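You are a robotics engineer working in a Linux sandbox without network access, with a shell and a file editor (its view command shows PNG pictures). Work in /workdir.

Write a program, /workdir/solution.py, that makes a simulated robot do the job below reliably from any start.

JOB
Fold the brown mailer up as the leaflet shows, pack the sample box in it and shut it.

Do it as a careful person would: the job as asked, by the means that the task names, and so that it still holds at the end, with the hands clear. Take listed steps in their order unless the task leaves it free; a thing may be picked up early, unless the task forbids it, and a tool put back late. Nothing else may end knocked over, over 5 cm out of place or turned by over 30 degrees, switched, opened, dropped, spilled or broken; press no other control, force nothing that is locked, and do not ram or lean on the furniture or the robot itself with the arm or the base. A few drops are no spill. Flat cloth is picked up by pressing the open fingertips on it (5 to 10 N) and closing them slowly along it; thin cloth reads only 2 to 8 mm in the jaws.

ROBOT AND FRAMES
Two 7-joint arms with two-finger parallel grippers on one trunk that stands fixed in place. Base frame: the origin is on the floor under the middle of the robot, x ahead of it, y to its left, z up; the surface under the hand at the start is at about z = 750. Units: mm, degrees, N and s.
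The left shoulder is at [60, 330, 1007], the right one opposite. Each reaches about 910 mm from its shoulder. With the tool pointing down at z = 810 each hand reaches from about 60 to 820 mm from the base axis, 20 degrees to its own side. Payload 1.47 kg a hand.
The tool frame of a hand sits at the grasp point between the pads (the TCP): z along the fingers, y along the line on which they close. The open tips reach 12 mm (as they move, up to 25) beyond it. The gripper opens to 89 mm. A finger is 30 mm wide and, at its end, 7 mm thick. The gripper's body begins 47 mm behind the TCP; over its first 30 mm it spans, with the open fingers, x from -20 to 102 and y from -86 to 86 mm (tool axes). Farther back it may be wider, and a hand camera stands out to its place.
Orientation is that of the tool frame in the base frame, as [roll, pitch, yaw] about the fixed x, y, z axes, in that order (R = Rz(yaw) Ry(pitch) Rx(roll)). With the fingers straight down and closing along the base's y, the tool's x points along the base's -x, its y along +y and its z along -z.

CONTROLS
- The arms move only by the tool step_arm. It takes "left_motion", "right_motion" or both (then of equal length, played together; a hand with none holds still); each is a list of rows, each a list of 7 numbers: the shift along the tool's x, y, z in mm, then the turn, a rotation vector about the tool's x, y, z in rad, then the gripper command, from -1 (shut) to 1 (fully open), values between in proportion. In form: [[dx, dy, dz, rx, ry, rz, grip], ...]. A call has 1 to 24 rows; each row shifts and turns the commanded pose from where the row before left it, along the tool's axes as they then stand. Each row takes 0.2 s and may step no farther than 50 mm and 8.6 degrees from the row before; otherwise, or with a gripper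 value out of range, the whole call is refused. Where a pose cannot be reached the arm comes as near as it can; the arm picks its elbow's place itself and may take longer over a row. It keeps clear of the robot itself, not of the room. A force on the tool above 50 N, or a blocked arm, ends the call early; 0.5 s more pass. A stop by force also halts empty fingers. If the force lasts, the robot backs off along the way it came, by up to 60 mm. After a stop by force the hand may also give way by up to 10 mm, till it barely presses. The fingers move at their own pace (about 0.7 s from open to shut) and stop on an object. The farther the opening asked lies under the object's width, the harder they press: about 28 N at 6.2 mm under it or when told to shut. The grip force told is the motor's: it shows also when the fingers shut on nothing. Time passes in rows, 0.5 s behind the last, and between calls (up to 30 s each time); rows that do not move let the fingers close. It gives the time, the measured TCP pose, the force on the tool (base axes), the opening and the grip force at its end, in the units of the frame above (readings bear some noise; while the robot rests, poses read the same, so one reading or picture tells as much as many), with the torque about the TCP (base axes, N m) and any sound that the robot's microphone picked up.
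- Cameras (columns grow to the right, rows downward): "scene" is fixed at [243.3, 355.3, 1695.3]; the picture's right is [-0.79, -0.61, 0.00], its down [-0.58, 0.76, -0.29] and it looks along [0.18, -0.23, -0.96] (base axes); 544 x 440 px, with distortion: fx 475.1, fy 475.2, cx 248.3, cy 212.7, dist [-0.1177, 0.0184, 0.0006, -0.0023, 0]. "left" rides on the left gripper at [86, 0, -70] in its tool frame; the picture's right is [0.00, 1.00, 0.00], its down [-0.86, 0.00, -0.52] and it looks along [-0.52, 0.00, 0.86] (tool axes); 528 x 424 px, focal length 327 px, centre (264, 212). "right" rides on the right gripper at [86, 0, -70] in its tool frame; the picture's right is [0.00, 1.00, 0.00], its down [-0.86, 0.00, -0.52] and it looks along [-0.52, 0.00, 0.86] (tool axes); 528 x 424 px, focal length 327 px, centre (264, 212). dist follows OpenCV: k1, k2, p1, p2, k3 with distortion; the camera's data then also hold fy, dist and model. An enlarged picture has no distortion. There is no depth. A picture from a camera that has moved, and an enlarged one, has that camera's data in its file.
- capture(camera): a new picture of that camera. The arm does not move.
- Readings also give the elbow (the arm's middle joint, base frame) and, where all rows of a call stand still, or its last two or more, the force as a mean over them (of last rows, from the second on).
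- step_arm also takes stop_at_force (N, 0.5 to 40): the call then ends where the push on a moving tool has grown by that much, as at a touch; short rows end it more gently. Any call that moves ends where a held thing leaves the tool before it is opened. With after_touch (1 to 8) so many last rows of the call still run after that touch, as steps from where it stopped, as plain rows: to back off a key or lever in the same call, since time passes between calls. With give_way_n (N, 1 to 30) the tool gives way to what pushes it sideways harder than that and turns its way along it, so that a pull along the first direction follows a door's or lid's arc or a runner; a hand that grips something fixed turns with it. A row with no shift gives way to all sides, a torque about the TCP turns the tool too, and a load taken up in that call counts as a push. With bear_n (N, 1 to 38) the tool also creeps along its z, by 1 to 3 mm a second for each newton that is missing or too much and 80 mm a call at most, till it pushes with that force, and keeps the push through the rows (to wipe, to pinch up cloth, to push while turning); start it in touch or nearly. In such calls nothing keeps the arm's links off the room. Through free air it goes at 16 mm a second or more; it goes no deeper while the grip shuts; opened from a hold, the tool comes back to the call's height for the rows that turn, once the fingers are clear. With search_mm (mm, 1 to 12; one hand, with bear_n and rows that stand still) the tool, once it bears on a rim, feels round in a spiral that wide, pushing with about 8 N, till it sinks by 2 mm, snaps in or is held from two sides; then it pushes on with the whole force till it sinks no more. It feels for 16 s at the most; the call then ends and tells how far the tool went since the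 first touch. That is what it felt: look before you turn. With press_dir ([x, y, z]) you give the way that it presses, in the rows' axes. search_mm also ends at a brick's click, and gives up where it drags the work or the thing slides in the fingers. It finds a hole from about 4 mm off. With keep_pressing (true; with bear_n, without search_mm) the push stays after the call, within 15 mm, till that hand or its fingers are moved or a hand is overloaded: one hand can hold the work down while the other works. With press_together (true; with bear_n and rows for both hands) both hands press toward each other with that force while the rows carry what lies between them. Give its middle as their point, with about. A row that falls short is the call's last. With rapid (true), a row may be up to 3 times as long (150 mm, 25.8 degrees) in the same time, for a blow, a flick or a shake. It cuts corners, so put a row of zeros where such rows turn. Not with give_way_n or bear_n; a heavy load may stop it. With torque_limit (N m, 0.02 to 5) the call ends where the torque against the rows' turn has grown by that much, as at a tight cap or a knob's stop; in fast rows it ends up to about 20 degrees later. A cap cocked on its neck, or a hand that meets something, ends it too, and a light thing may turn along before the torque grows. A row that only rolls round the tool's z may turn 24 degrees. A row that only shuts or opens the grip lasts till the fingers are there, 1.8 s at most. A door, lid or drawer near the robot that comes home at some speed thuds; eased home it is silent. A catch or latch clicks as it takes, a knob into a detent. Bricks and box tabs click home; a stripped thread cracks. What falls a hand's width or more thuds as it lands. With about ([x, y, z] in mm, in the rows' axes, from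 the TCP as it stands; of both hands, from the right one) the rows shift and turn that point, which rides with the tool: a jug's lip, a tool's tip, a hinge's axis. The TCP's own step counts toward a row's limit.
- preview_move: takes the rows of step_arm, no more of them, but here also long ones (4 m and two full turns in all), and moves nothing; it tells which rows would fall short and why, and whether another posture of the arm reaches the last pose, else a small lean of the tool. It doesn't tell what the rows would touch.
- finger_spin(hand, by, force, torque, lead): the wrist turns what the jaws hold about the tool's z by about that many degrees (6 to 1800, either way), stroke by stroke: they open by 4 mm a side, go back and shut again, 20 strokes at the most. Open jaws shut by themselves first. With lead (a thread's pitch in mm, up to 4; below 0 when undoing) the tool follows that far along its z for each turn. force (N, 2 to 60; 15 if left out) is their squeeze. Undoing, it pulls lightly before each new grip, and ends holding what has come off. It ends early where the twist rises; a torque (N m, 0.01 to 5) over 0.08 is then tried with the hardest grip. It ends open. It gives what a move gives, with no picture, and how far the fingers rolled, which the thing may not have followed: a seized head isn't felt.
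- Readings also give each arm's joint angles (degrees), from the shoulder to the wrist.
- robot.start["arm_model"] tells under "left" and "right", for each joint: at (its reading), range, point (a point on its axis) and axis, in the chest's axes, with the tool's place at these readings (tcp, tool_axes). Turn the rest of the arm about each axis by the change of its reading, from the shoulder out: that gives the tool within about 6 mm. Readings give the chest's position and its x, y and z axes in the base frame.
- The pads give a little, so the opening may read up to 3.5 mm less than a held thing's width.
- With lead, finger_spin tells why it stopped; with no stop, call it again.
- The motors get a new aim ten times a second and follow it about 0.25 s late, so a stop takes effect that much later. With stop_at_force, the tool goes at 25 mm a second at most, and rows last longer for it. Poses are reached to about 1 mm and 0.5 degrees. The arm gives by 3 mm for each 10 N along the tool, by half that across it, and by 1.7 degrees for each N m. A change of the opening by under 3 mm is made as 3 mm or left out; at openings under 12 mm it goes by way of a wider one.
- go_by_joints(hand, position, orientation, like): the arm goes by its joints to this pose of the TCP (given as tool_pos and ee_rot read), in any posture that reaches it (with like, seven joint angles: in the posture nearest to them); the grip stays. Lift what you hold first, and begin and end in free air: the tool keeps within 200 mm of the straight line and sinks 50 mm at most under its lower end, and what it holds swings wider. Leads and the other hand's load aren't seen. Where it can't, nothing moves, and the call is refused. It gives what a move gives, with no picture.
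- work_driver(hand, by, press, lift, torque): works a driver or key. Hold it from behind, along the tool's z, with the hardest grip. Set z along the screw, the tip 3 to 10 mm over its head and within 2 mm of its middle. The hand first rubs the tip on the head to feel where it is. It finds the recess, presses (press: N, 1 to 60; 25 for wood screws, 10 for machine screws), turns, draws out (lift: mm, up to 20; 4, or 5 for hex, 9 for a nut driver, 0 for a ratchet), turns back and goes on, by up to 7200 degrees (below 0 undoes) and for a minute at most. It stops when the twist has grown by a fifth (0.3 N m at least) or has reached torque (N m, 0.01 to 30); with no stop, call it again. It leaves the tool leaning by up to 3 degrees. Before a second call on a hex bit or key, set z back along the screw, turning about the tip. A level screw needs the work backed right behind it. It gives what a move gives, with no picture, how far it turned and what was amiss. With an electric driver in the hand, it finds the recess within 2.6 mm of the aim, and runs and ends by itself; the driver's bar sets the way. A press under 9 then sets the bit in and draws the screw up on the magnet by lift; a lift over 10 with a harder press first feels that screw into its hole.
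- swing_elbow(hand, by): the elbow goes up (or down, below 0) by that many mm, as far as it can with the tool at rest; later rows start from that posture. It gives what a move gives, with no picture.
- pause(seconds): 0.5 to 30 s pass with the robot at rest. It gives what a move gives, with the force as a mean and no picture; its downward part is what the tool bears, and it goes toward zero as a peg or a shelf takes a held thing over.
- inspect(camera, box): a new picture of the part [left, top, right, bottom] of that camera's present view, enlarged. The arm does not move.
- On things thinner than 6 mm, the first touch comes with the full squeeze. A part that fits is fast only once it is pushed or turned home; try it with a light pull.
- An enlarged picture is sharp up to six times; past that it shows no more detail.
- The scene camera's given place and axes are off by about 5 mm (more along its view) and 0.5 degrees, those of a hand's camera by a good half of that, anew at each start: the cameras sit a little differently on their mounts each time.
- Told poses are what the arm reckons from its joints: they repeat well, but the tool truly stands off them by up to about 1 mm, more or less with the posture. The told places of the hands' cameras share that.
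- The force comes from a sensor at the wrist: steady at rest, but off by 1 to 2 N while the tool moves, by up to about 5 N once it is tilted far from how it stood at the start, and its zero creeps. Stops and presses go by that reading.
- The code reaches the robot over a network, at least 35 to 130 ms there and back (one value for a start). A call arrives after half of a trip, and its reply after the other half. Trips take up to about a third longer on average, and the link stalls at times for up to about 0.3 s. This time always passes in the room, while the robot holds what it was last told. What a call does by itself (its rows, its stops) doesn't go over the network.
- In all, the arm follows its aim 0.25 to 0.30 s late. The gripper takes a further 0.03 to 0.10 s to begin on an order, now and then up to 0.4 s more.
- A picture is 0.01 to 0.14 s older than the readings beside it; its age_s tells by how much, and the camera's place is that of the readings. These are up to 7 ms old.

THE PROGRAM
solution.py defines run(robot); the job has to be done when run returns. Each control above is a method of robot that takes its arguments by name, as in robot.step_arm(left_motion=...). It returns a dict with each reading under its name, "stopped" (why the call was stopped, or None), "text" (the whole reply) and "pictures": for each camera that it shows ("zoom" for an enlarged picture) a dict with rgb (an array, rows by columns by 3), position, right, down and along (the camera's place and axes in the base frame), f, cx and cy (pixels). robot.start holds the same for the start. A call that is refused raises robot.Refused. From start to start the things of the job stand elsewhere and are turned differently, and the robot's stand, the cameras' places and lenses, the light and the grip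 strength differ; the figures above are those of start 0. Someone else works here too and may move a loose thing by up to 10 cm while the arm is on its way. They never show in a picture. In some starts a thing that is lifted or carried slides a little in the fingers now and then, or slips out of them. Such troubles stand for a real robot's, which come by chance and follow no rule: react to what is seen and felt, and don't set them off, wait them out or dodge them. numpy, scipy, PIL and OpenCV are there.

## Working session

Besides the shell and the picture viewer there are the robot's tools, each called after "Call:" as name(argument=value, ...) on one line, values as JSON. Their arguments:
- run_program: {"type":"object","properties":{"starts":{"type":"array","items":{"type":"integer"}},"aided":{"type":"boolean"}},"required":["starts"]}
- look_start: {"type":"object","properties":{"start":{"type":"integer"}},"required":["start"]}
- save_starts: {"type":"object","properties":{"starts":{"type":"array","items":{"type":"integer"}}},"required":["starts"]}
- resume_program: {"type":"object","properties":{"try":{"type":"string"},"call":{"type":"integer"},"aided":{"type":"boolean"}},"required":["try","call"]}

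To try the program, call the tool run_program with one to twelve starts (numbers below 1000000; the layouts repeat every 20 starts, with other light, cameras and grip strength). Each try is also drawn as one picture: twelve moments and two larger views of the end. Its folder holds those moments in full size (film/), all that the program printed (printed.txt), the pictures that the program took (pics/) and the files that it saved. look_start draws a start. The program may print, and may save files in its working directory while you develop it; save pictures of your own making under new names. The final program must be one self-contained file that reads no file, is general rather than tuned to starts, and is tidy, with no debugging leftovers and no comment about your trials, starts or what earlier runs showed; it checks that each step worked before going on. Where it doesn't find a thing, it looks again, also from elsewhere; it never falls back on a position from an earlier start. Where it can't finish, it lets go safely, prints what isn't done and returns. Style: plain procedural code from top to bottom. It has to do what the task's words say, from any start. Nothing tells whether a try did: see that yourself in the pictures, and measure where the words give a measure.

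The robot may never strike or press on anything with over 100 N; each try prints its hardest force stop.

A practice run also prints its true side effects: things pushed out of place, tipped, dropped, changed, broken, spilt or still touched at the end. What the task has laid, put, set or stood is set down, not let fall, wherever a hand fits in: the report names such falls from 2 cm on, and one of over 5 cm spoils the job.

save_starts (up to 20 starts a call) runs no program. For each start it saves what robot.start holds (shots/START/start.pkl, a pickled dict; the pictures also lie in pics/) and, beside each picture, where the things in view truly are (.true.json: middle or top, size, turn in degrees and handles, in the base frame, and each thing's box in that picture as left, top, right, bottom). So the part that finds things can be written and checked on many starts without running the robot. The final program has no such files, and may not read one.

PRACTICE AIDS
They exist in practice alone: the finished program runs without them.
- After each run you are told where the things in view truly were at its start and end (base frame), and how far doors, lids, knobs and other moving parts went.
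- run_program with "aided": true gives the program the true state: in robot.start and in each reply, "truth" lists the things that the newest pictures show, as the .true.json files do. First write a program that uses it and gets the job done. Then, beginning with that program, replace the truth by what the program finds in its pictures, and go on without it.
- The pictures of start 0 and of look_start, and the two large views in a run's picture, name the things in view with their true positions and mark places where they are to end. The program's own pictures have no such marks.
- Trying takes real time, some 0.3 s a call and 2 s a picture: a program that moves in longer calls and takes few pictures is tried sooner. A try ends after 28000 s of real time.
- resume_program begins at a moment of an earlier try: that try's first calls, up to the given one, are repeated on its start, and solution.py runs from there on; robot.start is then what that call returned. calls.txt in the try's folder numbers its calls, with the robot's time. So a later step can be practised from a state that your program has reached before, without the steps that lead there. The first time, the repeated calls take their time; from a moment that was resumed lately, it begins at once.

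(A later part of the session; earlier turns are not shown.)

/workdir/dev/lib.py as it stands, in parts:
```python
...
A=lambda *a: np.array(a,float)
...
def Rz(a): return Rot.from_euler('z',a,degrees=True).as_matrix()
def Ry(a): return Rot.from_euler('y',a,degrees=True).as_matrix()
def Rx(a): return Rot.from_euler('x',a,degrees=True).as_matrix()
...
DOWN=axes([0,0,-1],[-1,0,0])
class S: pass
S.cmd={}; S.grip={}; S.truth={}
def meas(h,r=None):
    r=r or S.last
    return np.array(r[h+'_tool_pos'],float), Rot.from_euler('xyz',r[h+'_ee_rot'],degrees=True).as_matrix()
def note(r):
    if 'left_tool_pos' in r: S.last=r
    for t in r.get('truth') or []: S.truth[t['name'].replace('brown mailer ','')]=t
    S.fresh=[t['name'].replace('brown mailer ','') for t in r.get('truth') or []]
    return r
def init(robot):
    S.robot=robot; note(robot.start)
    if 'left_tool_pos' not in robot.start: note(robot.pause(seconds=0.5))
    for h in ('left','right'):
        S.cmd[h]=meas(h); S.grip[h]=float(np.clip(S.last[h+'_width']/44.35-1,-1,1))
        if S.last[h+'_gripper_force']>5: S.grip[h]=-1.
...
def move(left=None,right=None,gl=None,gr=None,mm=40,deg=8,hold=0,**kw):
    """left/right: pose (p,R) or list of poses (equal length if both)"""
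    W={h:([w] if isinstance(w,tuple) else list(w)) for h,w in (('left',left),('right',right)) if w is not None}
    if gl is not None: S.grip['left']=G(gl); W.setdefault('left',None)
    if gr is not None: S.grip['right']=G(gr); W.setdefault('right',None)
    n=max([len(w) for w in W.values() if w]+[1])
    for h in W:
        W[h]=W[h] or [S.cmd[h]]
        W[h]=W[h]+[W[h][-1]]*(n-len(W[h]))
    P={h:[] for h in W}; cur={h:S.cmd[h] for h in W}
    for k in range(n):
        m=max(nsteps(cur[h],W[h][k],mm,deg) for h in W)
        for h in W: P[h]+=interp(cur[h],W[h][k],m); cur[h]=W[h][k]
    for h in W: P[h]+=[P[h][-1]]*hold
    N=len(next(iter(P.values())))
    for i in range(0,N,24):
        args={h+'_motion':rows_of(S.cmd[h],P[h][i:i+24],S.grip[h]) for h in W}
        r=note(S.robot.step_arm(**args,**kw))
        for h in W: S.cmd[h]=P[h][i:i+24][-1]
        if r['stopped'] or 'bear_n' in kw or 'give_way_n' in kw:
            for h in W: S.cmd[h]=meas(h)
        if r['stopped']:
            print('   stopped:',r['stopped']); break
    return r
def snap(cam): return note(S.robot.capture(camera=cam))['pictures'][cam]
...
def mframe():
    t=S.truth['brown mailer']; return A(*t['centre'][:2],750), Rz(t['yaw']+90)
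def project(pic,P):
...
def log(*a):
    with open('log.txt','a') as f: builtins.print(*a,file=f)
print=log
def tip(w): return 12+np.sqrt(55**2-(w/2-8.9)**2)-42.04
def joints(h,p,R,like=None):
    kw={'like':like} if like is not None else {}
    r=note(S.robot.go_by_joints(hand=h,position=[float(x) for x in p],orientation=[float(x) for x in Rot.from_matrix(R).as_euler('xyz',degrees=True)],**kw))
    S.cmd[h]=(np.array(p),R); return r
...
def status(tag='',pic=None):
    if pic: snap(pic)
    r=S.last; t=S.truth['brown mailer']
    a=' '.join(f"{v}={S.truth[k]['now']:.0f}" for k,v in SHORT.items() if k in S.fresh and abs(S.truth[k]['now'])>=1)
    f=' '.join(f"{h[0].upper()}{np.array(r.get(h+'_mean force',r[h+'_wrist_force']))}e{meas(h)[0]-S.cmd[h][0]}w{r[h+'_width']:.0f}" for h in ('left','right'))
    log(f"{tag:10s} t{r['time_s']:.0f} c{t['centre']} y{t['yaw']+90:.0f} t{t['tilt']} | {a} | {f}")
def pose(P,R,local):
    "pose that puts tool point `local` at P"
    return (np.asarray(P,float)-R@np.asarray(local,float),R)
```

Call:
run_program(starts=[9], aided=true)

```text
start 9: the program ran to its end; ended at 58 s after 29 calls; force stops 0; side effects: pk mailer is still touched; picture: runs/008_start9/film.png
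truly, at the start (base frame, mm): brown mailer middle [459.0, 78.0, 751.0], turned -111.0 degrees; sample box middle [510.0, -204.0, 763.0], turned 107.0 degrees; brown mailer inside top [463.0, 77.0, 753.0], turned -111.0 degrees; brown mailer right inner wall middle [394.0, -94.0, 751.0], turned to 0.0 degrees (shut 90.0, open 0.0); brown mailer right wall top middle [404.0, -67.0, 751.0], turned to 0.0 degrees (shut 90.0, open 0.0); brown mailer right back ear middle [493.0, -63.0, 751.0], turned to 0.0 degrees (shut 90.0, open 0.0); brown mailer right outer wall middle [415.0, -39.0, 751.0], turned to -0.0 degrees (shut 90.0, open 0.0); brown mailer right lid wing middle [576.0, -80.0, 751.0], turned to 0.0 degrees (shut 90.0, open 0.0); brown mailer right front ear middle [340.0, -5.0, 751.0], turned to -0.0 degrees (shut 90.0, open 0.0); brown mailer front wall middle [381.0, 107.0, 751.0], turned to 0.0 degrees (shut 90.0, open 0.0); brown mailer left front ear middle [425.0, 219.0, 751.0], turned to -0.0 degrees (shut 90.0, open 0.0); brown mailer back wall middle [537.0, 49.0, 751.0], turned to -0.0 degrees (shut 90.0, open 0.0); brown mailer left outer wall middle [503.0, 195.0, 751.0], turned to -0.0 degrees (shut 90.0, open 0.0); brown mailer left wall top middle [513.0, 223.0, 751.0], turned to 0.0 degrees (shut 90.0, open 0.0); brown mailer lid middle [613.0, 20.0, 751.0], turned to -0.0 degrees (shut 90.0, open 0.0); brown mailer left inner wall middle [524.0, 250.0, 751.0], turned to 0.0 degrees (shut 90.0, open 0.0)
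truly, at the end (base frame, mm): brown mailer middle [462.0, 78.0, 751.0], turned -111.0 degrees; sample box middle [510.0, -204.0, 763.0], turned 107.0 degrees; brown mailer inside top [465.0, 77.0, 753.0], turned -111.0 degrees; brown mailer right outer wall middle [416.0, -38.0, 752.0], turned to 0.1 degrees (shut 90.0, open 0.0); brown mailer left front ear middle [429.0, 219.0, 752.0], turned to -0.0 degrees (shut 90.0, open 0.0); brown mailer front wall middle [384.0, 108.0, 752.0], turned to 0.6 degrees (shut 90.0, open 0.0); brown mailer right wall top middle [405.0, -66.0, 752.0], turned to -0.0 degrees (shut 90.0, open 0.0); brown mailer right front ear middle [342.0, -4.0, 752.0], turned to 0.0 degrees (shut 90.0, open 0.0); brown mailer right back ear middle [494.0, -63.0, 752.0], turned to 0.0 degrees (shut 90.0, open 0.0); brown mailer right inner wall middle [395.0, -94.0, 752.0], turned to -0.0 degrees (shut 90.0, open 0.0); brown mailer left outer wall middle [507.0, 194.0, 752.0], turned to -0.0 degrees (shut 90.0, open 0.0); brown mailer back wall middle [539.0, 48.0, 752.0], turned to 0.0 degrees (shut 90.0, open 0.0); brown mailer left wall top middle [518.0, 222.0, 752.0], turned to -0.0 degrees (shut 90.0, open 0.0); brown mailer left inner wall middle [529.0, 250.0, 752.0], turned to -0.0 degrees (shut 90.0, open 0.0); brown mailer left back ear middle [581.0, 160.0, 752.0], turned to -0.0 degrees (shut 90.0, open 0.0); brown mailer right lid wing middle [577.0, -81.0, 751.0], turned to 0.0 degrees (shut 90.0, open 0.0)
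truly, parts that move: brown mailer right inner wall turns from 90 (shut) to 0 (open) degrees: 0 at the start, 0 to 0 on the way, -0 at the end; brown mailer right wall top turns from 90 (shut) to 0 (open) degrees: 0 at the start, 0 to 0 on the way, -0 at the end; brown mailer right back ear turns from 90 (shut) to 0 (open) degrees: 0 at the start, 0 to 0 on the way, 0 at the end; brown mailer right outer wall turns from 90 (shut) to 0 (open) degrees: -0 at the start, -0 to 0.1 on the way, 0.1 at the end; brown mailer right lid wing turns from 90 (shut) to 0 (open) degrees: 0 at the start, 0 to 0 on the way, 0 at the end; brown mailer right front ear turns from 90 (shut) to 0 (open) degrees: -0 at the start, -0 to -0 on the way, 0 at the end; brown mailer front wall turns from 90 (shut) to 0 (open) degrees: 0 at the start, 0 to 3.8 on the way, 0.6 at the end; brown mailer left front ear turns from 90 (shut) to 0 (open) degrees: -0 at the start, -0 to -0 on the way, -0 at the end
```

```bash
/workdir/dev/l
```

```text
runs/008_start9
[-43.1  -0.  -15.8]
touch      t14 c[459.0, 78.0, 751.0] y-21 t0 |  | L[ 0.3 -0.4 -0.1]e[-0.5  0.2 -0. ]w89 R[0.4 0.1 1. ]e[0. 0. 0.]w0
[ -9.5 -69.7   6.8]
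bear       t16 c[459.0, 78.0, 751.0] y-21 t0 |  | L[ 0.1 -0.2 -0.1]e[-0.9  0.1  0.2]w89 R[-7.5 -2.6 19.5]e[0. 0. 0.]w0
[ -9.4 -69.5   6.2]
touch      t19 c[459.0, 78.0, 751.0] y-21 t0 |  | L[ 0.2 -0.4 -0.2]e[0. 0. 0.]w89 R[-9.3 -3.2 25.5]e[0.2 0.  0. ]w0
[-115.4   64.1    0.6]
edge       t21 c[459.0, 78.0, 751.0] y-21 t0 |  | L[ 0.1 -0.3  0.3]e[0. 0. 0.]w89 R[-9.1 -3.2 25.7]e[0.2 0.  0. ]w0
[-114.6   64.4    0.7]
bear       t22 c[459.0, 78.0, 751.0] y-21 t0 |  | L[-1.8  0.7  1. ]e[0. 0. 0.]w89 R[-8.9 -3.  25.4]e[0.3 0.1 0. ]w0
[-109.3   65.4    0.7]
up         t24 c[460.0, 78.0, 751.0] y-21 t0 | F=1 | L[-3.7  2.8 -0.6]e[0. 0. 0.]w89 R[-8.1 -2.8 25.1]e[0.6 0.3 0.1]w0
[-108.    65.7    1.8]
up         t25 c[461.0, 78.0, 751.0] y-21 t0 | F=4 | L[-3.5  4.2 -0.8]e[0. 0. 0.]w89 R[-7.1 -2.5 24.7]e[1.1 0.4 0.2]w0
[-106.5   66.5    4.4]
up         t27 c[461.0, 78.0, 751.0] y-21 t0 |  | L[ 0.  -0.2 -0.1]e[0. 0. 0.]w89 R[-6.8 -2.5 24.7]e[1.2 0.1 0.1]w0
[-102.3   64.8    9.1]
up         t29 c[461.0, 78.0, 751.0] y-21 t0 |  | L[ 0.2 -0.1 -0.2]e[0. 0. 0.]w89 R[-6.7 -2.4 24.6]e[1.2 0.1 0.1]w0
[-95.9  65.   12.7]
up         t30 c[461.0, 78.0, 751.0] y-21 t0 |  | L[ 0.1 -0.1  0.2]e[0. 0. 0.]w89 R[-6.5 -2.4 24.6]e[1.3 0.1 0.1]w0
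[-89.1  64.6  15.5]
x          t30 c[461.0, 78.0, 751.0] y-21 t0 |  | L[ 0.1 -0.1  0.2]e[0. 0. 0.]w89 R[-6.5 -2.4 24.6]e[1.3 0.1 0.1]w0
u-93       t32 c[461.0, 78.0, 751.0] y-21 t0 |  | L[-0.3 -0.1 -0. ]e[-0.2  0.4  1. ]w89 R[-5.1 -2.9 24.2]e[1.3 0.1 0.1]w0
u-83       t34 c[461.0, 78.0, 751.0] y-21 t0 |  | L[ 0.  -0.1 -0. ]e[-0.2  0.2  0.9]w89 R[-4.9 -2.8 24.2]e[1.3 0.2 0.1]w0
u-73       t35 c[461.0, 78.0, 751.0] y-21 t0 |  | L[ 0.1 -0.2 -0.3]e[-0.2 -0.1  0.6]w89 R[-4.8 -2.8 24.1]e[1.3 0.2 0.1]w0
u-63       t37 c[461.0, 78.0, 751.0] y-21 t0 |  | L[ 0.1 -0.2  0.2]e[-0.2  0.8  0.8]w89 R[-4.7 -2.7 24.1]e[1.4 0.2 0.1]w0
u-58       t38 c[461.0, 78.0, 751.0] y-21 t0 |  | L[ 0.1 -0.3 -0.2]e[-0.2  1.   0.8]w89 R[-4.7 -2.7 24.1]e[1.4 0.2 0.1]w0
u-63       t39 c[461.0, 78.0, 751.0] y-21 t0 |  | L[ 0.4 -0.3 -0.2]e[ 0.3 -0.2  1.2]w89 R[-4.6 -2.7 24.1]e[1.4 0.2 0.1]w0
u-68       t41 c[461.0, 78.0, 751.0] y-21 t0 |  | L[ 0.1 -0.1 -0.1]e[ 0.1 -0.1  0.9]w89 R[-4.6 -2.7 24.1]e[1.4 0.2 0.1]w0
u-73       t42 c[461.0, 78.0, 751.0] y-21 t0 |  | L[ 0.  -0.3 -0.1]e[0.3 0.2 0.8]w89 R[-4.5 -2.6 24. ]e[1.4 0.2 0.1]w0
u-83       t43 c[461.0, 78.0, 751.0] y-21 t0 |  | L[ 0.  -0.1  0.1]e[0.  0.6 0.5]w89 R[-4.4 -2.6 24. ]e[1.5 0.3 0.1]w0
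u-93       t45 c[461.0, 78.0, 751.0] y-21 t0 |  | L[-0.2 -0.3  0. ]e[ 0.2 -0.4  0.6]w89 R[-4.3 -2.5 23.9]e[1.5 0.3 0.1]w0
u-120      t47 c[461.0, 78.0, 751.0] y-21 t0 |  | L[-0.  -0.3  0.1]e[-0.6  0.4  0.6]w89 R[-4.2 -2.5 23.9]e[1.5 0.3 0.1]w0
rel        t47 c[461.0, 78.0, 751.0] y-21 t0 |  | L[-0.  -0.3  0.1]e[-0.6  0.4  0.6]w89 R[-4.2 -2.5 23.9]e[1.5 0.3 0.1]w0
wait       t53 c[461.0, 78.0, 751.0] y-21 t0 |  | L[ 0.1 -0.3  0.1]e[-0.6  0.4  0.6]w89 R[-4.1 -2.4 23.8]e[1.6 0.3 0.1]w0
wait       t58 c[462.0, 78.0, 751.0] y-21 t0 |  | L[ 0.1 -0.3  0.1]e[-0.6  0.4  0.6]w89 R[-3.9 -2.3 23.8]e[1.7 0.4 0.1]w0
```

```bash
cd /workdir
cat > solution.py <<'E'
import sys; sys.path.insert(0,'/workdir/dev')
from lib import *
def run(robot):
    init(robot); O,M=mframe()
    W=lambda *p: O+M@A(*p)
    L=lambda h: M.T@(meas(h)[0]+meas(h)[1]@(T if h=='right' else TL)-O)
    Rr=M@Rx(20)@Rz(90)@DOWN   # camera to -v
    Rl=M@Ry(-20)@Rz(-90)@DOWN  # camera to +v
    T=A(0,0,tip(0)); TL=A(0,7*np.sign(Rl[:,1]@M[:,0]),tip(0))
    joints('left',W(-20,200,250),M@Rz(-130)@DOWN)
    joints('right',W(0,-200,250),M@Rz(130)@DOWN)
    r=move(left=pose(W(-120,65,40),Rl,TL),right=pose(W(20,-60,12),Rr,T),gl=0,gr=0)
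    r=move(right=pose(W(20,-60,0),Rr,T),stop_at_force=3,mm=.5); status('touch'); log(L('right'))
    r=move(right=S.cmd['right'],hold=3,bear_n=25,keep_pressing=True,press_dir=list(Rr.T@A(0,0,-1))); status('bear'); log(L('right'))
    move(left=pose(W(-120,65,-10),Rl,TL));status('low','scene')
    move(left=pose(W(-106,65,-8),Rl,TL),mm=2,hold=2);status('in')
    def at(a,r=40,**k):
        c,s=np.cos(np.radians(a)),np.sin(np.radians(a))
        return pose(W(-56.5-r*c-1.4*s,65,1.4+r*s-1.4*c),Rl,TL)
    for a in (0,5,10,20,10,0,20,30,45,30,20,10):
        move(left=at(a,48),hold=3,mm=5);  status(f'a{a}')
    Rl=M@Rz(-90)@DOWN
    for top in (60,90,120,150,170):
        move(left=[at(a,44) for a in range(20,top+1,10)],hold=3,mm=10);  status(f'top{top}','scene' if top==120 else None)
        if top==90:
            note(robot.pause(seconds=10)); status('held')
        for a in range(top-20,9,-20):
            move(left=[at(a+10,44),at(a,44)],hold=3,mm=10);  status(f' b{a}')
            if S.truth['front wall']['now']>a+25: break
        move(left=[at(b,44) for b in range(a,19,-10)] or [at(20,44)],hold=3,mm=10);  status(f' free')
    for i in range(3): note(robot.pause(seconds=20)); status('wait')
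E
```

```text
(no output)
```

Call:
run_program(starts=[2], aided=true)

```text
start 2: the program ran to its end; ended at 180 s after 61 calls; force stops 0; side effects: pk mailer is still touched; picture: runs/009_start2/film.png
truly, at the start (base frame, mm): brown mailer middle [349.0, 30.0, 751.0], turned -91.0 degrees; sample box middle [508.0, -224.0, 763.0], turned 160.0 degrees; brown mailer inside top [353.0, 30.0, 753.0], turned -91.0 degrees; brown mailer left back ear middle [432.0, 149.0, 751.0], turned to 0.0 degrees (shut 90.0, open 0.0); brown mailer left lid wing middle [516.0, 134.0, 751.0], turned to 0.0 degrees (shut 90.0, open 0.0); brown mailer left outer wall middle [350.0, 155.0, 751.0], turned to -0.0 degrees (shut 90.0, open 0.0); brown mailer left wall top middle [351.0, 185.0, 751.0], turned to 0.0 degrees (shut 90.0, open 0.0); brown mailer left inner wall middle [351.0, 214.0, 751.0], turned to 0.0 degrees (shut 90.0, open 0.0); brown mailer back wall middle [432.0, 29.0, 751.0], turned to -0.0 degrees (shut 90.0, open 0.0); brown mailer lid middle [514.0, 28.0, 751.0], turned to -0.0 degrees (shut 90.0, open 0.0); brown mailer left front ear middle [268.0, 150.0, 751.0], turned to -0.0 degrees (shut 90.0, open 0.0); brown mailer right inner wall middle [347.0, -155.0, 751.0], turned to 0.0 degrees (shut 90.0, open 0.0); brown mailer tuck flap middle [591.0, 27.0, 751.0], turned to -0.0 degrees (shut 90.0, open 0.0); brown mailer right wall top middle [348.0, -125.0, 751.0], turned to 0.0 degrees (shut 90.0, open 0.0); brown mailer front wall middle [266.0, 30.0, 751.0], turned to 0.0 degrees (shut 90.0, open 0.0); brown mailer right back ear middle [430.0, -91.0, 751.0], turned to 0.0 degrees (shut 90.0, open 0.0)
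truly, at the end (base frame, mm): brown mailer middle [351.0, 30.0, 751.0], turned -90.0 degrees; sample box middle [508.0, -224.0, 763.0], turned 160.0 degrees; brown mailer inside top [355.0, 30.0, 753.0], turned -90.0 degrees; brown mailer right outer wall middle [350.0, -95.0, 752.0], turned to 0.1 degrees (shut 90.0, open 0.0); brown mailer right back ear middle [432.0, -90.0, 752.0], turned to 0.1 degrees (shut 90.0, open 0.0); brown mailer left front ear middle [270.0, 150.0, 752.0], turned to -0.0 degrees (shut 90.0, open 0.0); brown mailer right wall top middle [350.0, -125.0, 752.0], turned to -0.0 degrees (shut 90.0, open 0.0); brown mailer front wall middle [268.0, 31.0, 752.0], turned to 0.0 degrees (shut 90.0, open 0.0); brown mailer back wall middle [434.0, 30.0, 751.0], turned to 0.0 degrees (shut 90.0, open 0.0); brown mailer right inner wall middle [350.0, -154.0, 752.0], turned to -0.0 degrees (shut 90.0, open 0.0); brown mailer left outer wall middle [351.0, 155.0, 752.0], turned to -0.0 degrees (shut 90.0, open 0.0); brown mailer left wall top middle [352.0, 185.0, 752.0], turned to -0.0 degrees (shut 90.0, open 0.0); brown mailer right lid wing middle [516.0, -77.0, 751.0], turned to 0.0 degrees (shut 90.0, open 0.0); brown mailer lid middle [515.0, 30.0, 752.0], turned to -0.0 degrees (shut 90.0, open 0.0); brown mailer left inner wall middle [352.0, 214.0, 752.0], turned to -0.0 degrees (shut 90.0, open 0.0); brown mailer left back ear middle [433.0, 150.0, 752.0], turned to -0.0 degrees (shut 90.0, open 0.0)
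truly, parts that move: brown mailer left back ear turns from 90 (shut) to 0 (open) degrees: 0 at the start, 0 to 0 on the way, -0 at the end; brown mailer left lid wing turns from 90 (shut) to 0 (open) degrees: 0 at the start, 0 to 0 on the way, 0 at the end; brown mailer left outer wall turns from 90 (shut) to 0 (open) degrees: -0 at the start, -0 to -0 on the way, -0 at the end; brown mailer left wall top turns from 90 (shut) to 0 (open) degrees: 0 at the start, 0 to 0 on the way, -0 at the end; brown mailer left inner wall turns from 90 (shut) to 0 (open) degrees: 0 at the start, 0 to 0 on the way, -0 at the end; brown mailer back wall turns from 90 (shut) to 0 (open) degrees: -0 at the start, -0 to -0 on the way, 0 at the end; brown mailer lid turns from 90 (shut) to 0 (open) degrees: -0 at the start, -0 to -0 on the way, -0 at the end; brown mailer left front ear turns from 90 (shut) to 0 (open) degrees: -0 at the start, -0 to -0 on the way, -0 at the end
```

```bash
/workdir/dev/l | sed 's/ R\[.*//'
```

```text
runs/009_start2
touch      t15 c[349.0, 30.0, 751.0] y-1 t0 |  | L[0.  0.1 0.1]e[-0.3 -0.3  0.3]w0
[ 20.1 -60.5   7.6]
bear       t17 c[349.0, 30.0, 751.0] y-1 t0 |  | L[ 0.   0.1 -0.1]e[-0.7 -0.3  0.4]w0
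[ 20.4 -60.5   6.9]
low        t18 c[349.0, 30.0, 751.0] y-1 t0 |  | L[ 0.  -0.1 -0.1]e[-0.8 -0.2 24. ]w0
in         t21 c[349.0, 30.0, 751.0] y-1 t0 |  | L[ 0.1 -0.  -0.1]e[-1.2 -0.4 24. ]w0
a0         t22 c[349.0, 30.0, 751.0] y-1 t0 |  | L[0.1 0.1 0. ]e[-0.6 -0.9 24. ]w0
a5         t24 c[349.0, 30.0, 751.0] y0 t0 |  | L[ 0.1 -0.1  0. ]e[-0.8 -0.4 23.6]w0
a10        t25 c[349.0, 30.0, 751.0] y0 t0 |  | L[ 0.1 -0.1 -0. ]e[-0.8 -0.9 24. ]w0
a20        t27 c[349.0, 30.0, 751.0] y0 t0 |  | L[-0.   0.1  0. ]e[-1.1 -0.3 23.6]w0
a10        t28 c[349.0, 30.0, 751.0] y0 t0 |  | L[ 0.1 -0.1 -0.1]e[-1.1 -0.4 24.4]w0
a0         t30 c[349.0, 30.0, 751.0] y0 t0 |  | L[ 0.1 -0.1 -0. ]e[-0.7 -0.2 24. ]w0
a20        t32 c[349.0, 30.0, 751.0] y0 t0 |  | L[-0.  -0.2 -0.1]e[-0.7 -0.9 23.5]w0
a30        t34 c[350.0, 30.0, 751.0] y0 t0 |  | L[ 0.1 -0.  -0.2]e[-1.  -0.5 24.3]w0
a45        t36 c[350.0, 30.0, 751.0] y0 t0 |  | L[ 0.2 -0.1 -0. ]e[-0.7 -0.4 23.9]w0
a30        t37 c[350.0, 30.0, 751.0] y0 t0 |  | L[ 0.1 -0.1 -0.1]e[-0.6 -0.6 24.2]w0
a20        t39 c[350.0, 30.0, 751.0] y0 t0 |  | L[ 0.1 -0.2 -0.1]e[-1.  -0.4 24.6]w0
a10        t40 c[350.0, 30.0, 751.0] y0 t0 |  | L[ 0.2 -0.1 -0.2]e[-0.9 -0.8 24. ]w0
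top60      t43 c[350.0, 30.0, 751.0] y0 t0 |  | L[0.2 0.1 0.1]e[-0.5 -0.3 24.1]w0
 b40       t45 c[350.0, 30.0, 751.0] y0 t0 |  | L[ 0.2 -0.1  0. ]e[-0.9 -0.8 24.3]w0
 b20       t46 c[350.0, 30.0, 751.0] y0 t0 |  | L[ 0.3 -0.1 -0.1]e[-0.6 -0.3 24. ]w0
 free      t48 c[350.0, 30.0, 751.0] y0 t0 |  | L[0.4 0.  0.1]e[-0.5 -0.3 24. ]w0
top90      t51 c[350.0, 30.0, 751.0] y0 t0 |  | L[ 0.2 -0.2  0.1]e[-1.2 -0.2 23.9]w0
held       t61 c[350.0, 30.0, 751.0] y0 t0 |  | L[ 0.1 -0.2  0.1]e[-1.2 -0.2 23.9]w0
 b70       t63 c[350.0, 30.0, 751.0] y0 t0 |  | L[ 0.2 -0.  -0.1]e[-0.5 -0.8 24. ]w0
 b50       t64 c[350.0, 30.0, 751.0] y0 t0 |  | L[ 0.1 -0.1  0.1]e[-1.1 -0.2 23.9]w0
 b30       t66 c[350.0, 30.0, 751.0] y0 t0 |  | L[ 0.1 -0.1  0.2]e[-0.7 -0.2 24.6]w0
 b10       t68 c[350.0, 30.0, 751.0] y0 t0 |  | L[ 0.2 -0.2 -0.1]e[-0.7 -0.6 23.7]w0
 free      t69 c[350.0, 30.0, 751.0] y0 t0 |  | L[0.1 0.  0.2]e[-0.9 -0.5 24.2]w0
top120     t73 c[350.0, 30.0, 751.0] y0 t0 |  | L[ 0.2 -0.1 -0.1]e[-0.6 -0.1 23.9]w0
 b100      t74 c[350.0, 30.0, 751.0] y0 t0 |  | L[ 0.2 -0.   0.2]e[-0.6 -0.5 23.8]w0
 b80       t76 c[350.0, 30.0, 751.0] y0 t0 |  | L[ 0.3 -0.2  0.1]e[-0.2 -0.6 24.1]w0
 b60       t78 c[350.0, 30.0, 751.0] y0 t0 |  | L[ 0.2 -0.2 -0.1]e[-0.4 -0.5 24.3]w0
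 b40       t79 c[350.0, 30.0, 751.0] y0 t0 |  | L[ 0.1 -0.1  0.1]e[-0.8 -0.  23.9]w0
 b20       t81 c[350.0, 30.0, 751.0] y0 t0 |  | L[ 0.1 -0.2  0.1]e[-0.7 -0.8 24. ]w0
 free      t82 c[350.0, 30.0, 751.0] y0 t0 |  | L[ 0.  -0.2  0.1]e[-0.7 -0.8 24.1]w0
top150     t86 c[350.0, 30.0, 751.0] y0 t0 |  | L[ 0.3 -0.3  0. ]e[-0.6 -0.4 24. ]w0
 b130      t88 c[350.0, 30.0, 751.0] y0 t0 |  | L[-0.1 -0.   0. ]e[-1.2 -0.4 24.2]w0
 b110      t89 c[350.0, 30.0, 751.0] y0 t0 |  | L[ 0.1 -0.3  0.1]e[-0.5 -0.2 24. ]w0
 b90       t91 c[350.0, 30.0, 751.0] y0 t0 |  | L[ 0.1 -0.   0. ]e[-0.3 -0.1 24.1]w0
 b70       t93 c[350.0, 30.0, 751.0] y0 t0 |  | L[ 0.  -0.3 -0.1]e[-0.6 -0.2 24.1]w0
 b50       t94 c[350.0, 30.0, 751.0] y0 t0 |  | L[ 0.1 -0.1 -0.1]e[-1.  -0.3 23.7]w0
 b30       t96 c[350.0, 30.0, 751.0] y0 t0 |  | L[ 0.2 -0.3  0.2]e[-1.2 -0.1 24.2]w0
 b10       t98 c[350.0, 30.0, 751.0] y0 t0 |  | L[ 0.2 -0.3 -0.1]e[-1.2 -0.6 23.8]w0
 free      t99 c[350.0, 30.0, 751.0] y0 t0 |  | L[ 0.2 -0.1  0.2]e[-0.7  0.1 24. ]w0
top170     t103 c[350.0, 30.0, 751.0] y0 t0 |  | L[ 0.2 -0.1  0. ]e[-0.7 -0.2 23.9]w0
 b150      t105 c[350.0, 30.0, 751.0] y0 t0 |  | L[0.1 0.1 0. ]e[-0.5 -0.2 24.1]w0
 b130      t107 c[350.0, 30.0, 751.0] y0 t0 |  | L[-0.1  0.1 -0.2]e[-1.2 -0.7 23.9]w0
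 b110      t108 c[351.0, 30.0, 751.0] y0 t0 |  | L[0. 0. 0.]e[-0.6 -0.8 24. ]w0
 b90       t110 c[351.0, 30.0, 751.0] y0 t0 |  | L[ 0.2 -0.3  0.1]e[-0.8 -0.7 23.8]w0
 b70       t112 c[351.0, 30.0, 751.0] y0 t0 |  | L[0.1 0.1 0.1]e[-0.1 -0.1 24. ]w0
 b50       t113 c[351.0, 30.0, 751.0] y0 t0 |  | L[ 0.3 -0.1  0. ]e[-0.3 -0.7 24.3]w0
 b30       t115 c[351.0, 30.0, 751.0] y0 t0 |  | L[ 0.2  0.  -0.1]e[-0.8 -0.4 23.8]w0
 b10       t116 c[351.0, 30.0, 751.0] y0 t0 |  | L[ 0.2 -0.1 -0.1]e[-0.9 -0.1 24. ]w0
 free      t118 c[351.0, 30.0, 751.0] y0 t0 |  | L[0.1 0.1 0.2]e[-0.9 -1.  24.1]w0
wait       t138 c[351.0, 30.0, 751.0] y0 t0 |  | L[0.2 0.  0.1]e[-0.9 -1.  24.1]w0
wait       t159 c[351.0, 30.0, 751.0] y0 t0 |  | L[0.2 0.  0.1]e[-0.9 -1.  24.1]w0
wait       t180 c[351.0, 30.0, 751.0] y0 t0 |  | L[0.2 0.1 0.1]e[-0.9 -1.  24. ]w0
```

```bash
cd /workdir; python3 - <<'E'
s=open('dev/lib.py').read()
s=s.replace("""        if r['stopped'] or 'bear_n' in kw or 'give_way_n' in kw:
            for h in W: S.cmd[h]=meas(h)
        if r['stopped']:
            print('   stopped:',r['stopped']); break
""","""        odd=[l for l in r['text'].split('\\n') if not l.startswith(('time_s','left_','right_','chest','left joints allow','right joints allow','stopped'))]
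        short=any('short' in l or 'reach' in l for l in odd)
        if odd: print('   !',' | '.join(odd)[:300])
        if r['stopped'] or short or 'bear_n' in kw or 'give_way_n' in kw:
            for h in W: S.cmd[h]=meas(h)
        if r['stopped']:
            print('   stopped:',r['stopped']); break
        if short:
            if S.strict: raise RuntimeError('short')
            break
""")
s=s.replace("S.cmd={};","S.strict=True; S.cmd={};")
s=s.replace("""f"{h[0].upper()}{np.array(r.get(h+'_mean force',r[h+'_wrist_force']))}e{meas(h)[0]-S.cmd[h][0]}w{r[h+'_width']:.0f}" for h in ('left','right'))""","""h[0].upper()+','.join('%.1f'%x for x in S.M.T@np.array(r.get(h+'_mean force',r[h+'_wrist_force']))) for h in ('left','right'))""")
s=s.replace("""log(f"{tag:10s} t{r['time_s']:.0f} c{t['centre']} y{t['yaw']+90:.0f} t{t['tilt']} | {a} | {f}")""","""log(f"{tag} c{t['centre'][0]:.0f},{t['centre'][1]:.0f},{t['centre'][2]-751:.0f} y{t['yaw']+90:.0f}{' tilt%d'%t['tilt'] if t['tilt'] else ''}|{a}|{f}")""")
s=s.replace("""    t=S.truth['brown mailer']; return A(*t['centre'][:2],750), Rz(t['yaw']+90)""","""    t=S.truth['brown mailer']; S.M=Rz(t['yaw']+90); return A(*t['centre'][:2],750), S.M""")
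open('dev/lib.py','w').write(s)
E
cat > solution.py <<'E'
import sys; sys.path.insert(0,'/workdir/dev')
from lib import *
def run(robot):
    init(robot); O,M=mframe()
    W=lambda *p: O+M@A(*p)
    L=lambda h: M.T@(meas(h)[0]+meas(h)[1]@(T if h=='right' else TL)-O)
    Rr=M@Rx(35)@Rz(90)@DOWN   # camera to -v
    Rl=M@Ry(-5)@Rz(-90)@DOWN  # camera to +v
    T=A(15,0,tip(88.7)); TL=A(0,-22*np.sign(Rl[:,1]@M[:,0]),tip(44))
    joints('left',W(-20,200,250),M@Rz(-130)@DOWN)
    joints('right',W(0,-200,250),M@Rz(130)@DOWN)
    r=move(left=pose(W(-115,35,40),Rl,TL),right=pose(W(4,-20,7),Rr,T),gl=44,gr=89)
    r=move(right=pose(W(4,-20,0),Rr,T),stop_at_force=3,mm=.5); log(L('right'))
    r=move(right=S.cmd['right'],hold=3,bear_n=30,keep_pressing=True,press_dir=list(Rr.T@A(0,0,-1))); status('bear')
    move(left=pose(W(-115,35,4),Rl,TL))
    r=move(left=pose(W(-115,35,-5),Rl,TL),stop_at_force=3,mm=.5); log(L('left'))
    z=L('left')[2]
    move(left=pose(W(-113,35,z+.2),Rl,TL),mm=1)
    move(left=pose(W(-103,35,z+.2),Rl,TL),stop_at_force=3,mm=.5);  status('edge'); log(L('left'))
    def at(a,r=40,**k):
        c,s=np.cos(np.radians(a)),np.sin(np.radians(a))
        return pose(W(-56.5-r*c-1.*s,35,1.4+r*s-1.*c),Rl,TL)
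    move(left=at(0,50.5),hold=2); status('push'); log(L('left'))
    for a in (5,10,20,30):
        move(left=at(a,50.5),hold=2,mm=3);  status(f'a{a}')
    status('x','scene')
    move(left=at(20,56),hold=2); status('rel')
    Rl=M@Rz(-90)@DOWN
    move(left=at(10,58),hold=2); status('rel')
    move(left=(S.cmd['left'][0],Rl),gl=89,hold=2);TL=A(0,-44.35*np.sign(Rl[:,1]@M[:,0]),tip(88.7))
    move(left=at(3,58),hold=2); status('rel')
    for top in (60,90,120):
        move(left=[at(a,44) for a in range(10,top+1,10)],hold=3,mm=10);  status(f'top{top}','scene' if top==120 else None)
        if top==90:
            note(robot.pause(seconds=10)); status('held')
        for a in range(top-15,9,-15):
            move(left=[at(a+7,44),at(a,44)],hold=3,mm=10);  status(f' b{a}')
            if S.truth['front wall']['now']>a+15: break
        move(left=[at(b,44) for b in range(a,9,-10)] or [at(10,44)],hold=3,mm=10);  status(f' free')
    for i in range(2): note(robot.pause(seconds=20)); status('wait')
E
```

```text
(no output)
```

Call:
run_program(starts=[9], aided=true)

```text
start 9: the program ran to its end; ended at 126 s after 44 calls; force stops 0; side effects: pk mailer is still touched; picture: runs/010_start9/film.png
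truly, at the start (base frame, mm): brown mailer middle [459.0, 78.0, 751.0], turned -111.0 degrees; sample box middle [510.0, -204.0, 763.0], turned 107.0 degrees; brown mailer inside top [463.0, 77.0, 753.0], turned -111.0 degrees; brown mailer right inner wall middle [394.0, -94.0, 751.0], turned to 0.0 degrees (shut 90.0, open 0.0); brown mailer right wall top middle [404.0, -67.0, 751.0], turned to 0.0 degrees (shut 90.0, open 0.0); brown mailer right back ear middle [493.0, -63.0, 751.0], turned to 0.0 degrees (shut 90.0, open 0.0); brown mailer right outer wall middle [415.0, -39.0, 751.0], turned to -0.0 degrees (shut 90.0, open 0.0); brown mailer right lid wing middle [576.0, -80.0, 751.0], turned to 0.0 degrees (shut 90.0, open 0.0); brown mailer right front ear middle [340.0, -5.0, 751.0], turned to -0.0 degrees (shut 90.0, open 0.0); brown mailer front wall middle [381.0, 107.0, 751.0], turned to 0.0 degrees (shut 90.0, open 0.0); brown mailer left front ear middle [425.0, 219.0, 751.0], turned to -0.0 degrees (shut 90.0, open 0.0); brown mailer back wall middle [537.0, 49.0, 751.0], turned to -0.0 degrees (shut 90.0, open 0.0); brown mailer left outer wall middle [503.0, 195.0, 751.0], turned to -0.0 degrees (shut 90.0, open 0.0); brown mailer left wall top middle [513.0, 223.0, 751.0], turned to 0.0 degrees (shut 90.0, open 0.0); brown mailer lid middle [613.0, 20.0, 751.0], turned to -0.0 degrees (shut 90.0, open 0.0); brown mailer left inner wall middle [524.0, 250.0, 751.0], turned to 0.0 degrees (shut 90.0, open 0.0)
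truly, at the end (base frame, mm): brown mailer middle [460.0, 79.0, 751.0], turned -111.0 degrees; sample box middle [510.0, -204.0, 763.0], turned 107.0 degrees; brown mailer inside top [464.0, 77.0, 753.0], turned -111.0 degrees; brown mailer front wall middle [383.0, 108.0, 752.0], turned to 0.9 degrees (shut 90.0, open 0.0); brown mailer back wall middle [538.0, 49.0, 751.0], turned to 0.0 degrees (shut 90.0, open 0.0); brown mailer left front ear middle [426.0, 220.0, 752.0], turned to 0.0 degrees (shut 90.0, open 0.0); brown mailer left outer wall middle [504.0, 196.0, 751.0], turned to 0.0 degrees (shut 90.0, open 0.0); brown mailer right outer wall middle [416.0, -38.0, 752.0], turned to 0.1 degrees (shut 90.0, open 0.0); brown mailer right back ear middle [494.0, -62.0, 752.0], turned to 0.0 degrees (shut 90.0, open 0.0); brown mailer left wall top middle [515.0, 224.0, 752.0], turned to -0.0 degrees (shut 90.0, open 0.0); brown mailer right front ear middle [341.0, -4.0, 752.0], turned to 0.0 degrees (shut 90.0, open 0.0); brown mailer right wall top middle [405.0, -66.0, 752.0], turned to -0.0 degrees (shut 90.0, open 0.0); brown mailer left back ear middle [579.0, 162.0, 752.0], turned to 0.0 degrees (shut 90.0, open 0.0); brown mailer lid middle [614.0, 21.0, 752.0], turned to -0.0 degrees (shut 90.0, open 0.0); brown mailer left inner wall middle [525.0, 251.0, 752.0], turned to -0.0 degrees (shut 90.0, open 0.0); brown mailer right inner wall middle [395.0, -93.0, 752.0], turned to -0.0 degrees (shut 90.0, open 0.0)
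truly, parts that move: brown mailer right inner wall turns from 90 (shut) to 0 (open) degrees: 0 at the start, 0 to 0 on the way, -0 at the end; brown mailer right wall top turns from 90 (shut) to 0 (open) degrees: 0 at the start, 0 to 0 on the way, -0 at the end; brown mailer right back ear turns from 90 (shut) to 0 (open) degrees: 0 at the start, 0 to 0 on the way, 0 at the end; brown mailer right outer wall turns from 90 (shut) to 0 (open) degrees: -0 at the start, -0 to 0.1 on the way, 0.1 at the end; brown mailer right lid wing turns from 90 (shut) to 0 (open) degrees: 0 at the start, 0 to 0 on the way, 0 at the end; brown mailer right front ear turns from 90 (shut) to 0 (open) degrees: -0 at the start, -0 to -0 on the way, 0 at the end; brown mailer front wall turns from 90 (shut) to 0 (open) degrees: 0 at the start, 0 to 3.1 on the way, 0.9 at the end; brown mailer left front ear turns from 90 (shut) to 0 (open) degrees: -0 at the start, -0 to -0 on the way, 0 at the end
```

```bash
/workdir/dev/l
```

```text
runs/010_start9
[  4.3 -20.8   3. ]
bear c459,78,0 y-21||L0.1,-0.5,-0.2 R-4.4,-5.5,21.2
[-115.1   34.4    0.8]
edge c459,78,0 y-21||L-0.3,-0.1,1.1 R-4.6,-6.4,29.1
[-112.8   35.2    0.6]
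push c459,78,0 y-21||L-2.8,-0.4,1.7 R-4.5,-6.4,28.9
[-109.    34.9    0.5]
a5 c459,78,0 y-21|F=3|L-2.6,-1.0,-0.8 R-4.5,-6.3,28.9
a10 c459,78,0 y-21|F=1|L0.2,-0.3,-0.1 R-4.4,-6.3,28.9
a20 c459,78,0 y-21|F=1|L0.2,0.0,-0.2 R-4.3,-5.9,29.1
a30 c459,78,0 y-21|F=1|L0.1,-0.1,-0.1 R-4.2,-5.8,29.1
x c459,78,0 y-21|F=1|L0.1,-0.1,-0.1 R-4.2,-5.8,29.1
rel c459,78,0 y-21|F=1|L0.0,-0.3,-0.2 R-4.1,-5.7,29.0
rel c459,78,0 y-21|F=1|L0.3,-0.0,-0.3 R-4.0,-5.7,29.0
rel c459,78,0 y-21|F=1|L0.9,-0.0,-0.2 R-3.8,-5.5,28.9
top60 c459,78,0 y-21|F=1|L0.2,-0.3,-0.1 R-3.6,-5.4,28.8
 b45 c459,78,0 y-21|F=1|L0.3,-0.2,-0.1 R-3.5,-5.3,28.7
 b30 c459,78,0 y-21|F=1|L0.0,-0.1,-0.1 R-3.4,-5.2,28.7
 b15 c459,78,0 y-21|F=1|L0.1,-0.2,-0.2 R-3.4,-5.1,28.6
 free c459,78,0 y-21|F=1|L0.1,-0.2,-0.1 R-3.3,-5.1,28.6
top90 c459,78,0 y-21|F=1|L0.4,-0.3,0.2 R-3.2,-4.9,28.5
held c460,78,0 y-21|F=1|L0.3,-0.4,0.1 R-2.9,-4.7,28.4
 b75 c460,78,0 y-21|F=1|L0.1,-0.0,0.0 R-2.8,-4.7,29.9
 b60 c460,78,0 y-21|F=1|L0.3,-0.2,0.2 R-2.7,-4.6,29.9
 b45 c460,78,0 y-21|F=1|L0.3,-0.3,0.3 R-2.7,-4.5,29.9
 b30 c460,78,0 y-21|F=1|L0.4,-0.1,0.3 R-2.6,-4.5,29.9
 b15 c460,78,0 y-21|F=1|L0.1,-0.0,-0.1 R-2.6,-4.4,29.8
 free c460,79,0 y-21|F=1|L0.1,-0.0,-0.0 R-2.5,-4.4,29.8
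top120 c460,79,0 y-21|F=1|L-0.0,-0.5,0.1 R-2.4,-4.3,29.8
 b105 c460,79,0 y-21|F=1|L0.1,-0.1,0.2 R-2.3,-4.2,29.7
 b90 c460,79,0 y-21|F=1|L0.2,-0.2,0.4 R-2.2,-4.2,29.6
 b75 c460,79,0 y-21|F=1|L0.5,-0.4,0.1 R-2.2,-4.1,29.6
 b60 c460,79,0 y-21|F=1|L0.1,-0.3,0.3 R-2.2,-4.1,29.6
 b45 c460,79,0 y-21|F=1|L0.3,-0.2,0.4 R-2.2,-4.1,29.6
 b30 c460,79,0 y-21|F=1|L-0.1,0.0,0.1 R-2.2,-4.0,29.6
 b15 c460,79,0 y-21|F=1|L0.2,-0.0,0.3 R-2.1,-4.0,29.5
 free c460,79,0 y-21|F=1|L0.2,-0.0,0.3 R-2.2,-4.0,29.6
wait c460,79,0 y-21|F=1|L0.3,-0.0,0.2 R-2.1,-3.7,29.5
wait c460,79,0 y-21||L0.2,-0.1,0.3 R-2.0,-3.4,29.3
```

```bash
cd /workdir; python3 - <<'E'
s=open('solution.py').read()
a=s.index("    move(left=at(0,50.5)"); b=s.index("    for top in")
s=s[:a]+"""    pd=list(Rl.T@M@A(1,0,0))
    move(left=S.cmd['left'],hold=6,bear_n=12,press_dir=pd); status('bear'); log(L('left'))
    for k in range(4):
        move(left=(S.cmd['left'][0]+A(0,0,4),Rl),mm=2,bear_n=12 if k<3 else 8,press_dir=pd); status('up'); log(L('left'))
    status('x','scene')
    if S.truth['front wall']['now']<5: return
    move(left=at(25,50),hold=2); status('rel')
    Rl=M@Rz(-90)@DOWN
    move(left=at(3,58),hold=2); status('rel')
    move(left=at(0,58),hold=2); status('rel')
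"""+s[b:]
s=s.replace("A(0,-22*np.sign(Rl[:,1]@M[:,0]),tip(44))","A(0,-44.35*np.sign(Rl[:,1]@M[:,0]),tip(88.7))").replace("gl=44","gl=89").replace("Ry(-5)","Ry(-3)")
s=s.replace("W(4,-20,","W(4,-45,").replace("range(10,top+1,10)","range(0,top+1,10)")
open('solution.py','w').write(s)
E
```

```text
(no output)
```

Call:
run_program(starts=[9], aided=true)

```text
start 9: the program ran to its end; ended at 30 s after 15 calls; force stops 0; side effects: pk mailer is still touched; picture: runs/011_start9/film.png
truly, at the start (base frame, mm): brown mailer middle [459.0, 78.0, 751.0], turned -111.0 degrees; sample box middle [510.0, -204.0, 763.0], turned 107.0 degrees; brown mailer inside top [463.0, 77.0, 753.0], turned -111.0 degrees; brown mailer right inner wall middle [394.0, -94.0, 751.0], turned to 0.0 degrees (shut 90.0, open 0.0); brown mailer right wall top middle [404.0, -67.0, 751.0], turned to 0.0 degrees (shut 90.0, open 0.0); brown mailer right back ear middle [493.0, -63.0, 751.0], turned to 0.0 degrees (shut 90.0, open 0.0); brown mailer right outer wall middle [415.0, -39.0, 751.0], turned to -0.0 degrees (shut 90.0, open 0.0); brown mailer right lid wing middle [576.0, -80.0, 751.0], turned to 0.0 degrees (shut 90.0, open 0.0); brown mailer right front ear middle [340.0, -5.0, 751.0], turned to -0.0 degrees (shut 90.0, open 0.0); brown mailer front wall middle [381.0, 107.0, 751.0], turned to 0.0 degrees (shut 90.0, open 0.0); brown mailer left front ear middle [425.0, 219.0, 751.0], turned to -0.0 degrees (shut 90.0, open 0.0); brown mailer back wall middle [537.0, 49.0, 751.0], turned to -0.0 degrees (shut 90.0, open 0.0); brown mailer left outer wall middle [503.0, 195.0, 751.0], turned to -0.0 degrees (shut 90.0, open 0.0); brown mailer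 left wall top middle [513.0, 223.0, 751.0], turned to 0.0 degrees (shut 90.0, open 0.0); brown mailer lid middle [613.0, 20.0, 751.0], turned to -0.0 degrees (shut 90.0, open 0.0); brown mailer left inner wall middle [524.0, 250.0, 751.0], turned to 0.0 degrees (shut 90.0, open 0.0)
truly, at the end (base frame, mm): brown mailer middle [459.0, 78.0, 751.0], turned -111.0 degrees; sample box middle [510.0, -204.0, 763.0], turned 107.0 degrees; brown mailer inside top [463.0, 77.0, 753.0], turned -111.0 degrees; brown mailer front wall middle [382.0, 107.0, 751.0], turned to 0.0 degrees (shut 90.0, open 0.0); brown mailer right outer wall middle [415.0, -39.0, 751.0], turned to 0.0 degrees (shut 90.0, open 0.0); brown mailer back wall middle [537.0, 49.0, 751.0], turned to 0.0 degrees (shut 90.0, open 0.0); brown mailer left outer wall middle [503.0, 195.0, 751.0], turned to 0.0 degrees (shut 90.0, open 0.0); brown mailer left front ear middle [425.0, 219.0, 752.0], turned to 0.0 degrees (shut 90.0, open 0.0); brown mailer right back ear middle [493.0, -63.0, 752.0], turned to 0.0 degrees (shut 90.0, open 0.0); brown mailer right wall top middle [404.0, -67.0, 752.0], turned to -0.0 degrees (shut 90.0, open 0.0); brown mailer right front ear middle [340.0, -5.0, 752.0], turned to 0.0 degrees (shut 90.0, open 0.0); brown mailer left wall top middle [514.0, 223.0, 752.0], turned to -0.0 degrees (shut 90.0, open 0.0); brown mailer left back ear middle [578.0, 161.0, 752.0], turned to 0.0 degrees (shut 90.0, open 0.0); brown mailer right inner wall middle [394.0, -94.0, 752.0], turned to -0.0 degrees (shut 90.0, open 0.0); brown mailer left inner wall middle [524.0, 250.0, 752.0], turned to -0.0 degrees (shut 90.0, open 0.0); brown mailer lid middle [613.0, 20.0, 752.0], turned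 to -0.0 degrees (shut 90.0, open 0.0)
truly, parts that move: brown mailer right inner wall turns from 90 (shut) to 0 (open) degrees: 0 at the start, 0 to 0 on the way, -0 at the end; brown mailer right wall top turns from 90 (shut) to 0 (open) degrees: 0 at the start, 0 to 0 on the way, -0 at the end; brown mailer right back ear turns from 90 (shut) to 0 (open) degrees: 0 at the start, 0 to 0 on the way, 0 at the end; brown mailer right outer wall turns from 90 (shut) to 0 (open) degrees: -0 at the start, -0 to -0 on the way, 0 at the end; brown mailer right lid wing turns from 90 (shut) to 0 (open) degrees: 0 at the start, 0 to 0 on the way, 0 at the end; brown mailer right front ear turns from 90 (shut) to 0 (open) degrees: -0 at the start, -0 to -0 on the way, 0 at the end; brown mailer front wall turns from 90 (shut) to 0 (open) degrees: 0 at the start, 0 to 0.1 on the way, 0 at the end; brown mailer left front ear turns from 90 (shut) to 0 (open) degrees: -0 at the start, -0 to -0 on the way, 0 at the end
```

```bash
/workdir/dev/l
```

```text
runs/011_start9
[  4.1 -45.3   2.9]
bear c459,78,0 y-21||L0.2,-0.1,0.1 R-4.5,-4.9,21.5
[-115.4   34.4    0.3]
edge c459,78,0 y-21||L-0.0,-0.2,0.1 R-4.7,-5.7,31.2
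[-109.6   35.1    1.3]
bear c459,78,0 y-21||L-3.1,-0.2,5.4 R-4.3,-5.5,30.5
[-91.9  35.1   3. ]
up c459,78,0 y-21||L0.2,-0.2,0.0 R-4.6,-5.7,31.0
[-86.   35.7   4.3]
up c459,78,0 y-21||L0.2,-0.0,-0.4 R-4.3,-5.4,30.7
[-75.4  34.7   9. ]
up c459,78,0 y-21||L-0.1,-0.0,0.1 R-4.4,-5.5,30.8
[-64.8  35.9  13. ]
up c459,78,0 y-21||L0.4,-0.1,0.1 R-4.3,-5.6,30.8
[-58.5  35.8  17. ]
x c459,78,0 y-21||L0.4,-0.1,0.1 R-4.3,-5.6,30.8
```

```bash
cd /workdir; cat > solution.py <<'E'
import sys; sys.path.insert(0,'/workdir/dev')
from lib import *
def run(robot):
    init(robot); O,M=mframe()
    W=lambda *p: O+M@A(*p)
    L=lambda h: M.T@(meas(h)[0]+meas(h)[1]@(T if h=='right' else TL)-O)
    Rr=M@Rx(40)@Rz(90)@DOWN   # camera to -v
    T=A(15,0,tip(88.7))
    joints('left',W(-20,200,250),M@Rz(-130)@DOWN)
    joints('right',W(0,-200,250),M@Rz(130)@DOWN)
    r=move(right=pose(W(4,-45,7),Rr,T),gr=89)
    r=move(right=pose(W(4,-45,0),Rr,T),stop_at_force=3,mm=.5); log(L('right'))
    r=move(right=S.cmd['right'],hold=3,bear_n=30,keep_pressing=True,press_dir=list(Rr.T@A(0,0,-1))); status('bear')
    for name,Rl,w,TL in (('pad',M@Ry(-2.5)@Rz(-90)@DOWN,89,A(0,44.35,tip(88.7))),
                   ('side',M@Ry(3)@Rz(-180)@DOWN,0,A(15,0,tip(0))),
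                   ('outer',M@Ry(3)@Rz(-90)@DOWN,0,A(0,-7,tip(0)))):
        log(name,M.T@Rl@TL)
        move(left=pose(W(-115,35,80),M@Rz(-90)@DOWN,TL),gl=w)
        move(left=pose(W(-115,35,4),Rl,TL))
        r=move(left=pose(W(-115,35,-5),Rl,TL),stop_at_force=3,mm=.5); log(L('left'))
        z=L('left')[2]-.5
        for u in np.arange(-112,-99,1.5):
            move(left=pose(W(u,35,z),Rl,TL),mm=1,hold=2); f=M.T@S.last['left_mean force']; log(' ',u,L('left'),f)
            if f[0]<-9 or L('left')[2]>z+2.5: break
        for k in range(1,7):
            move(left=pose(W(u+(k*3)**2/100,35,z+k*3),Rl,TL),mm=1.5,hold=2); f=M.T@S.last['left_mean force']; log('  up',L('left'),f,S.truth['front wall']['now'])
            if f[0]>-.5: break
        move(left=pose(W(-125,35,20),Rl,TL),hold=2); status('rel','scene')
E
```

```text
(no output)
```

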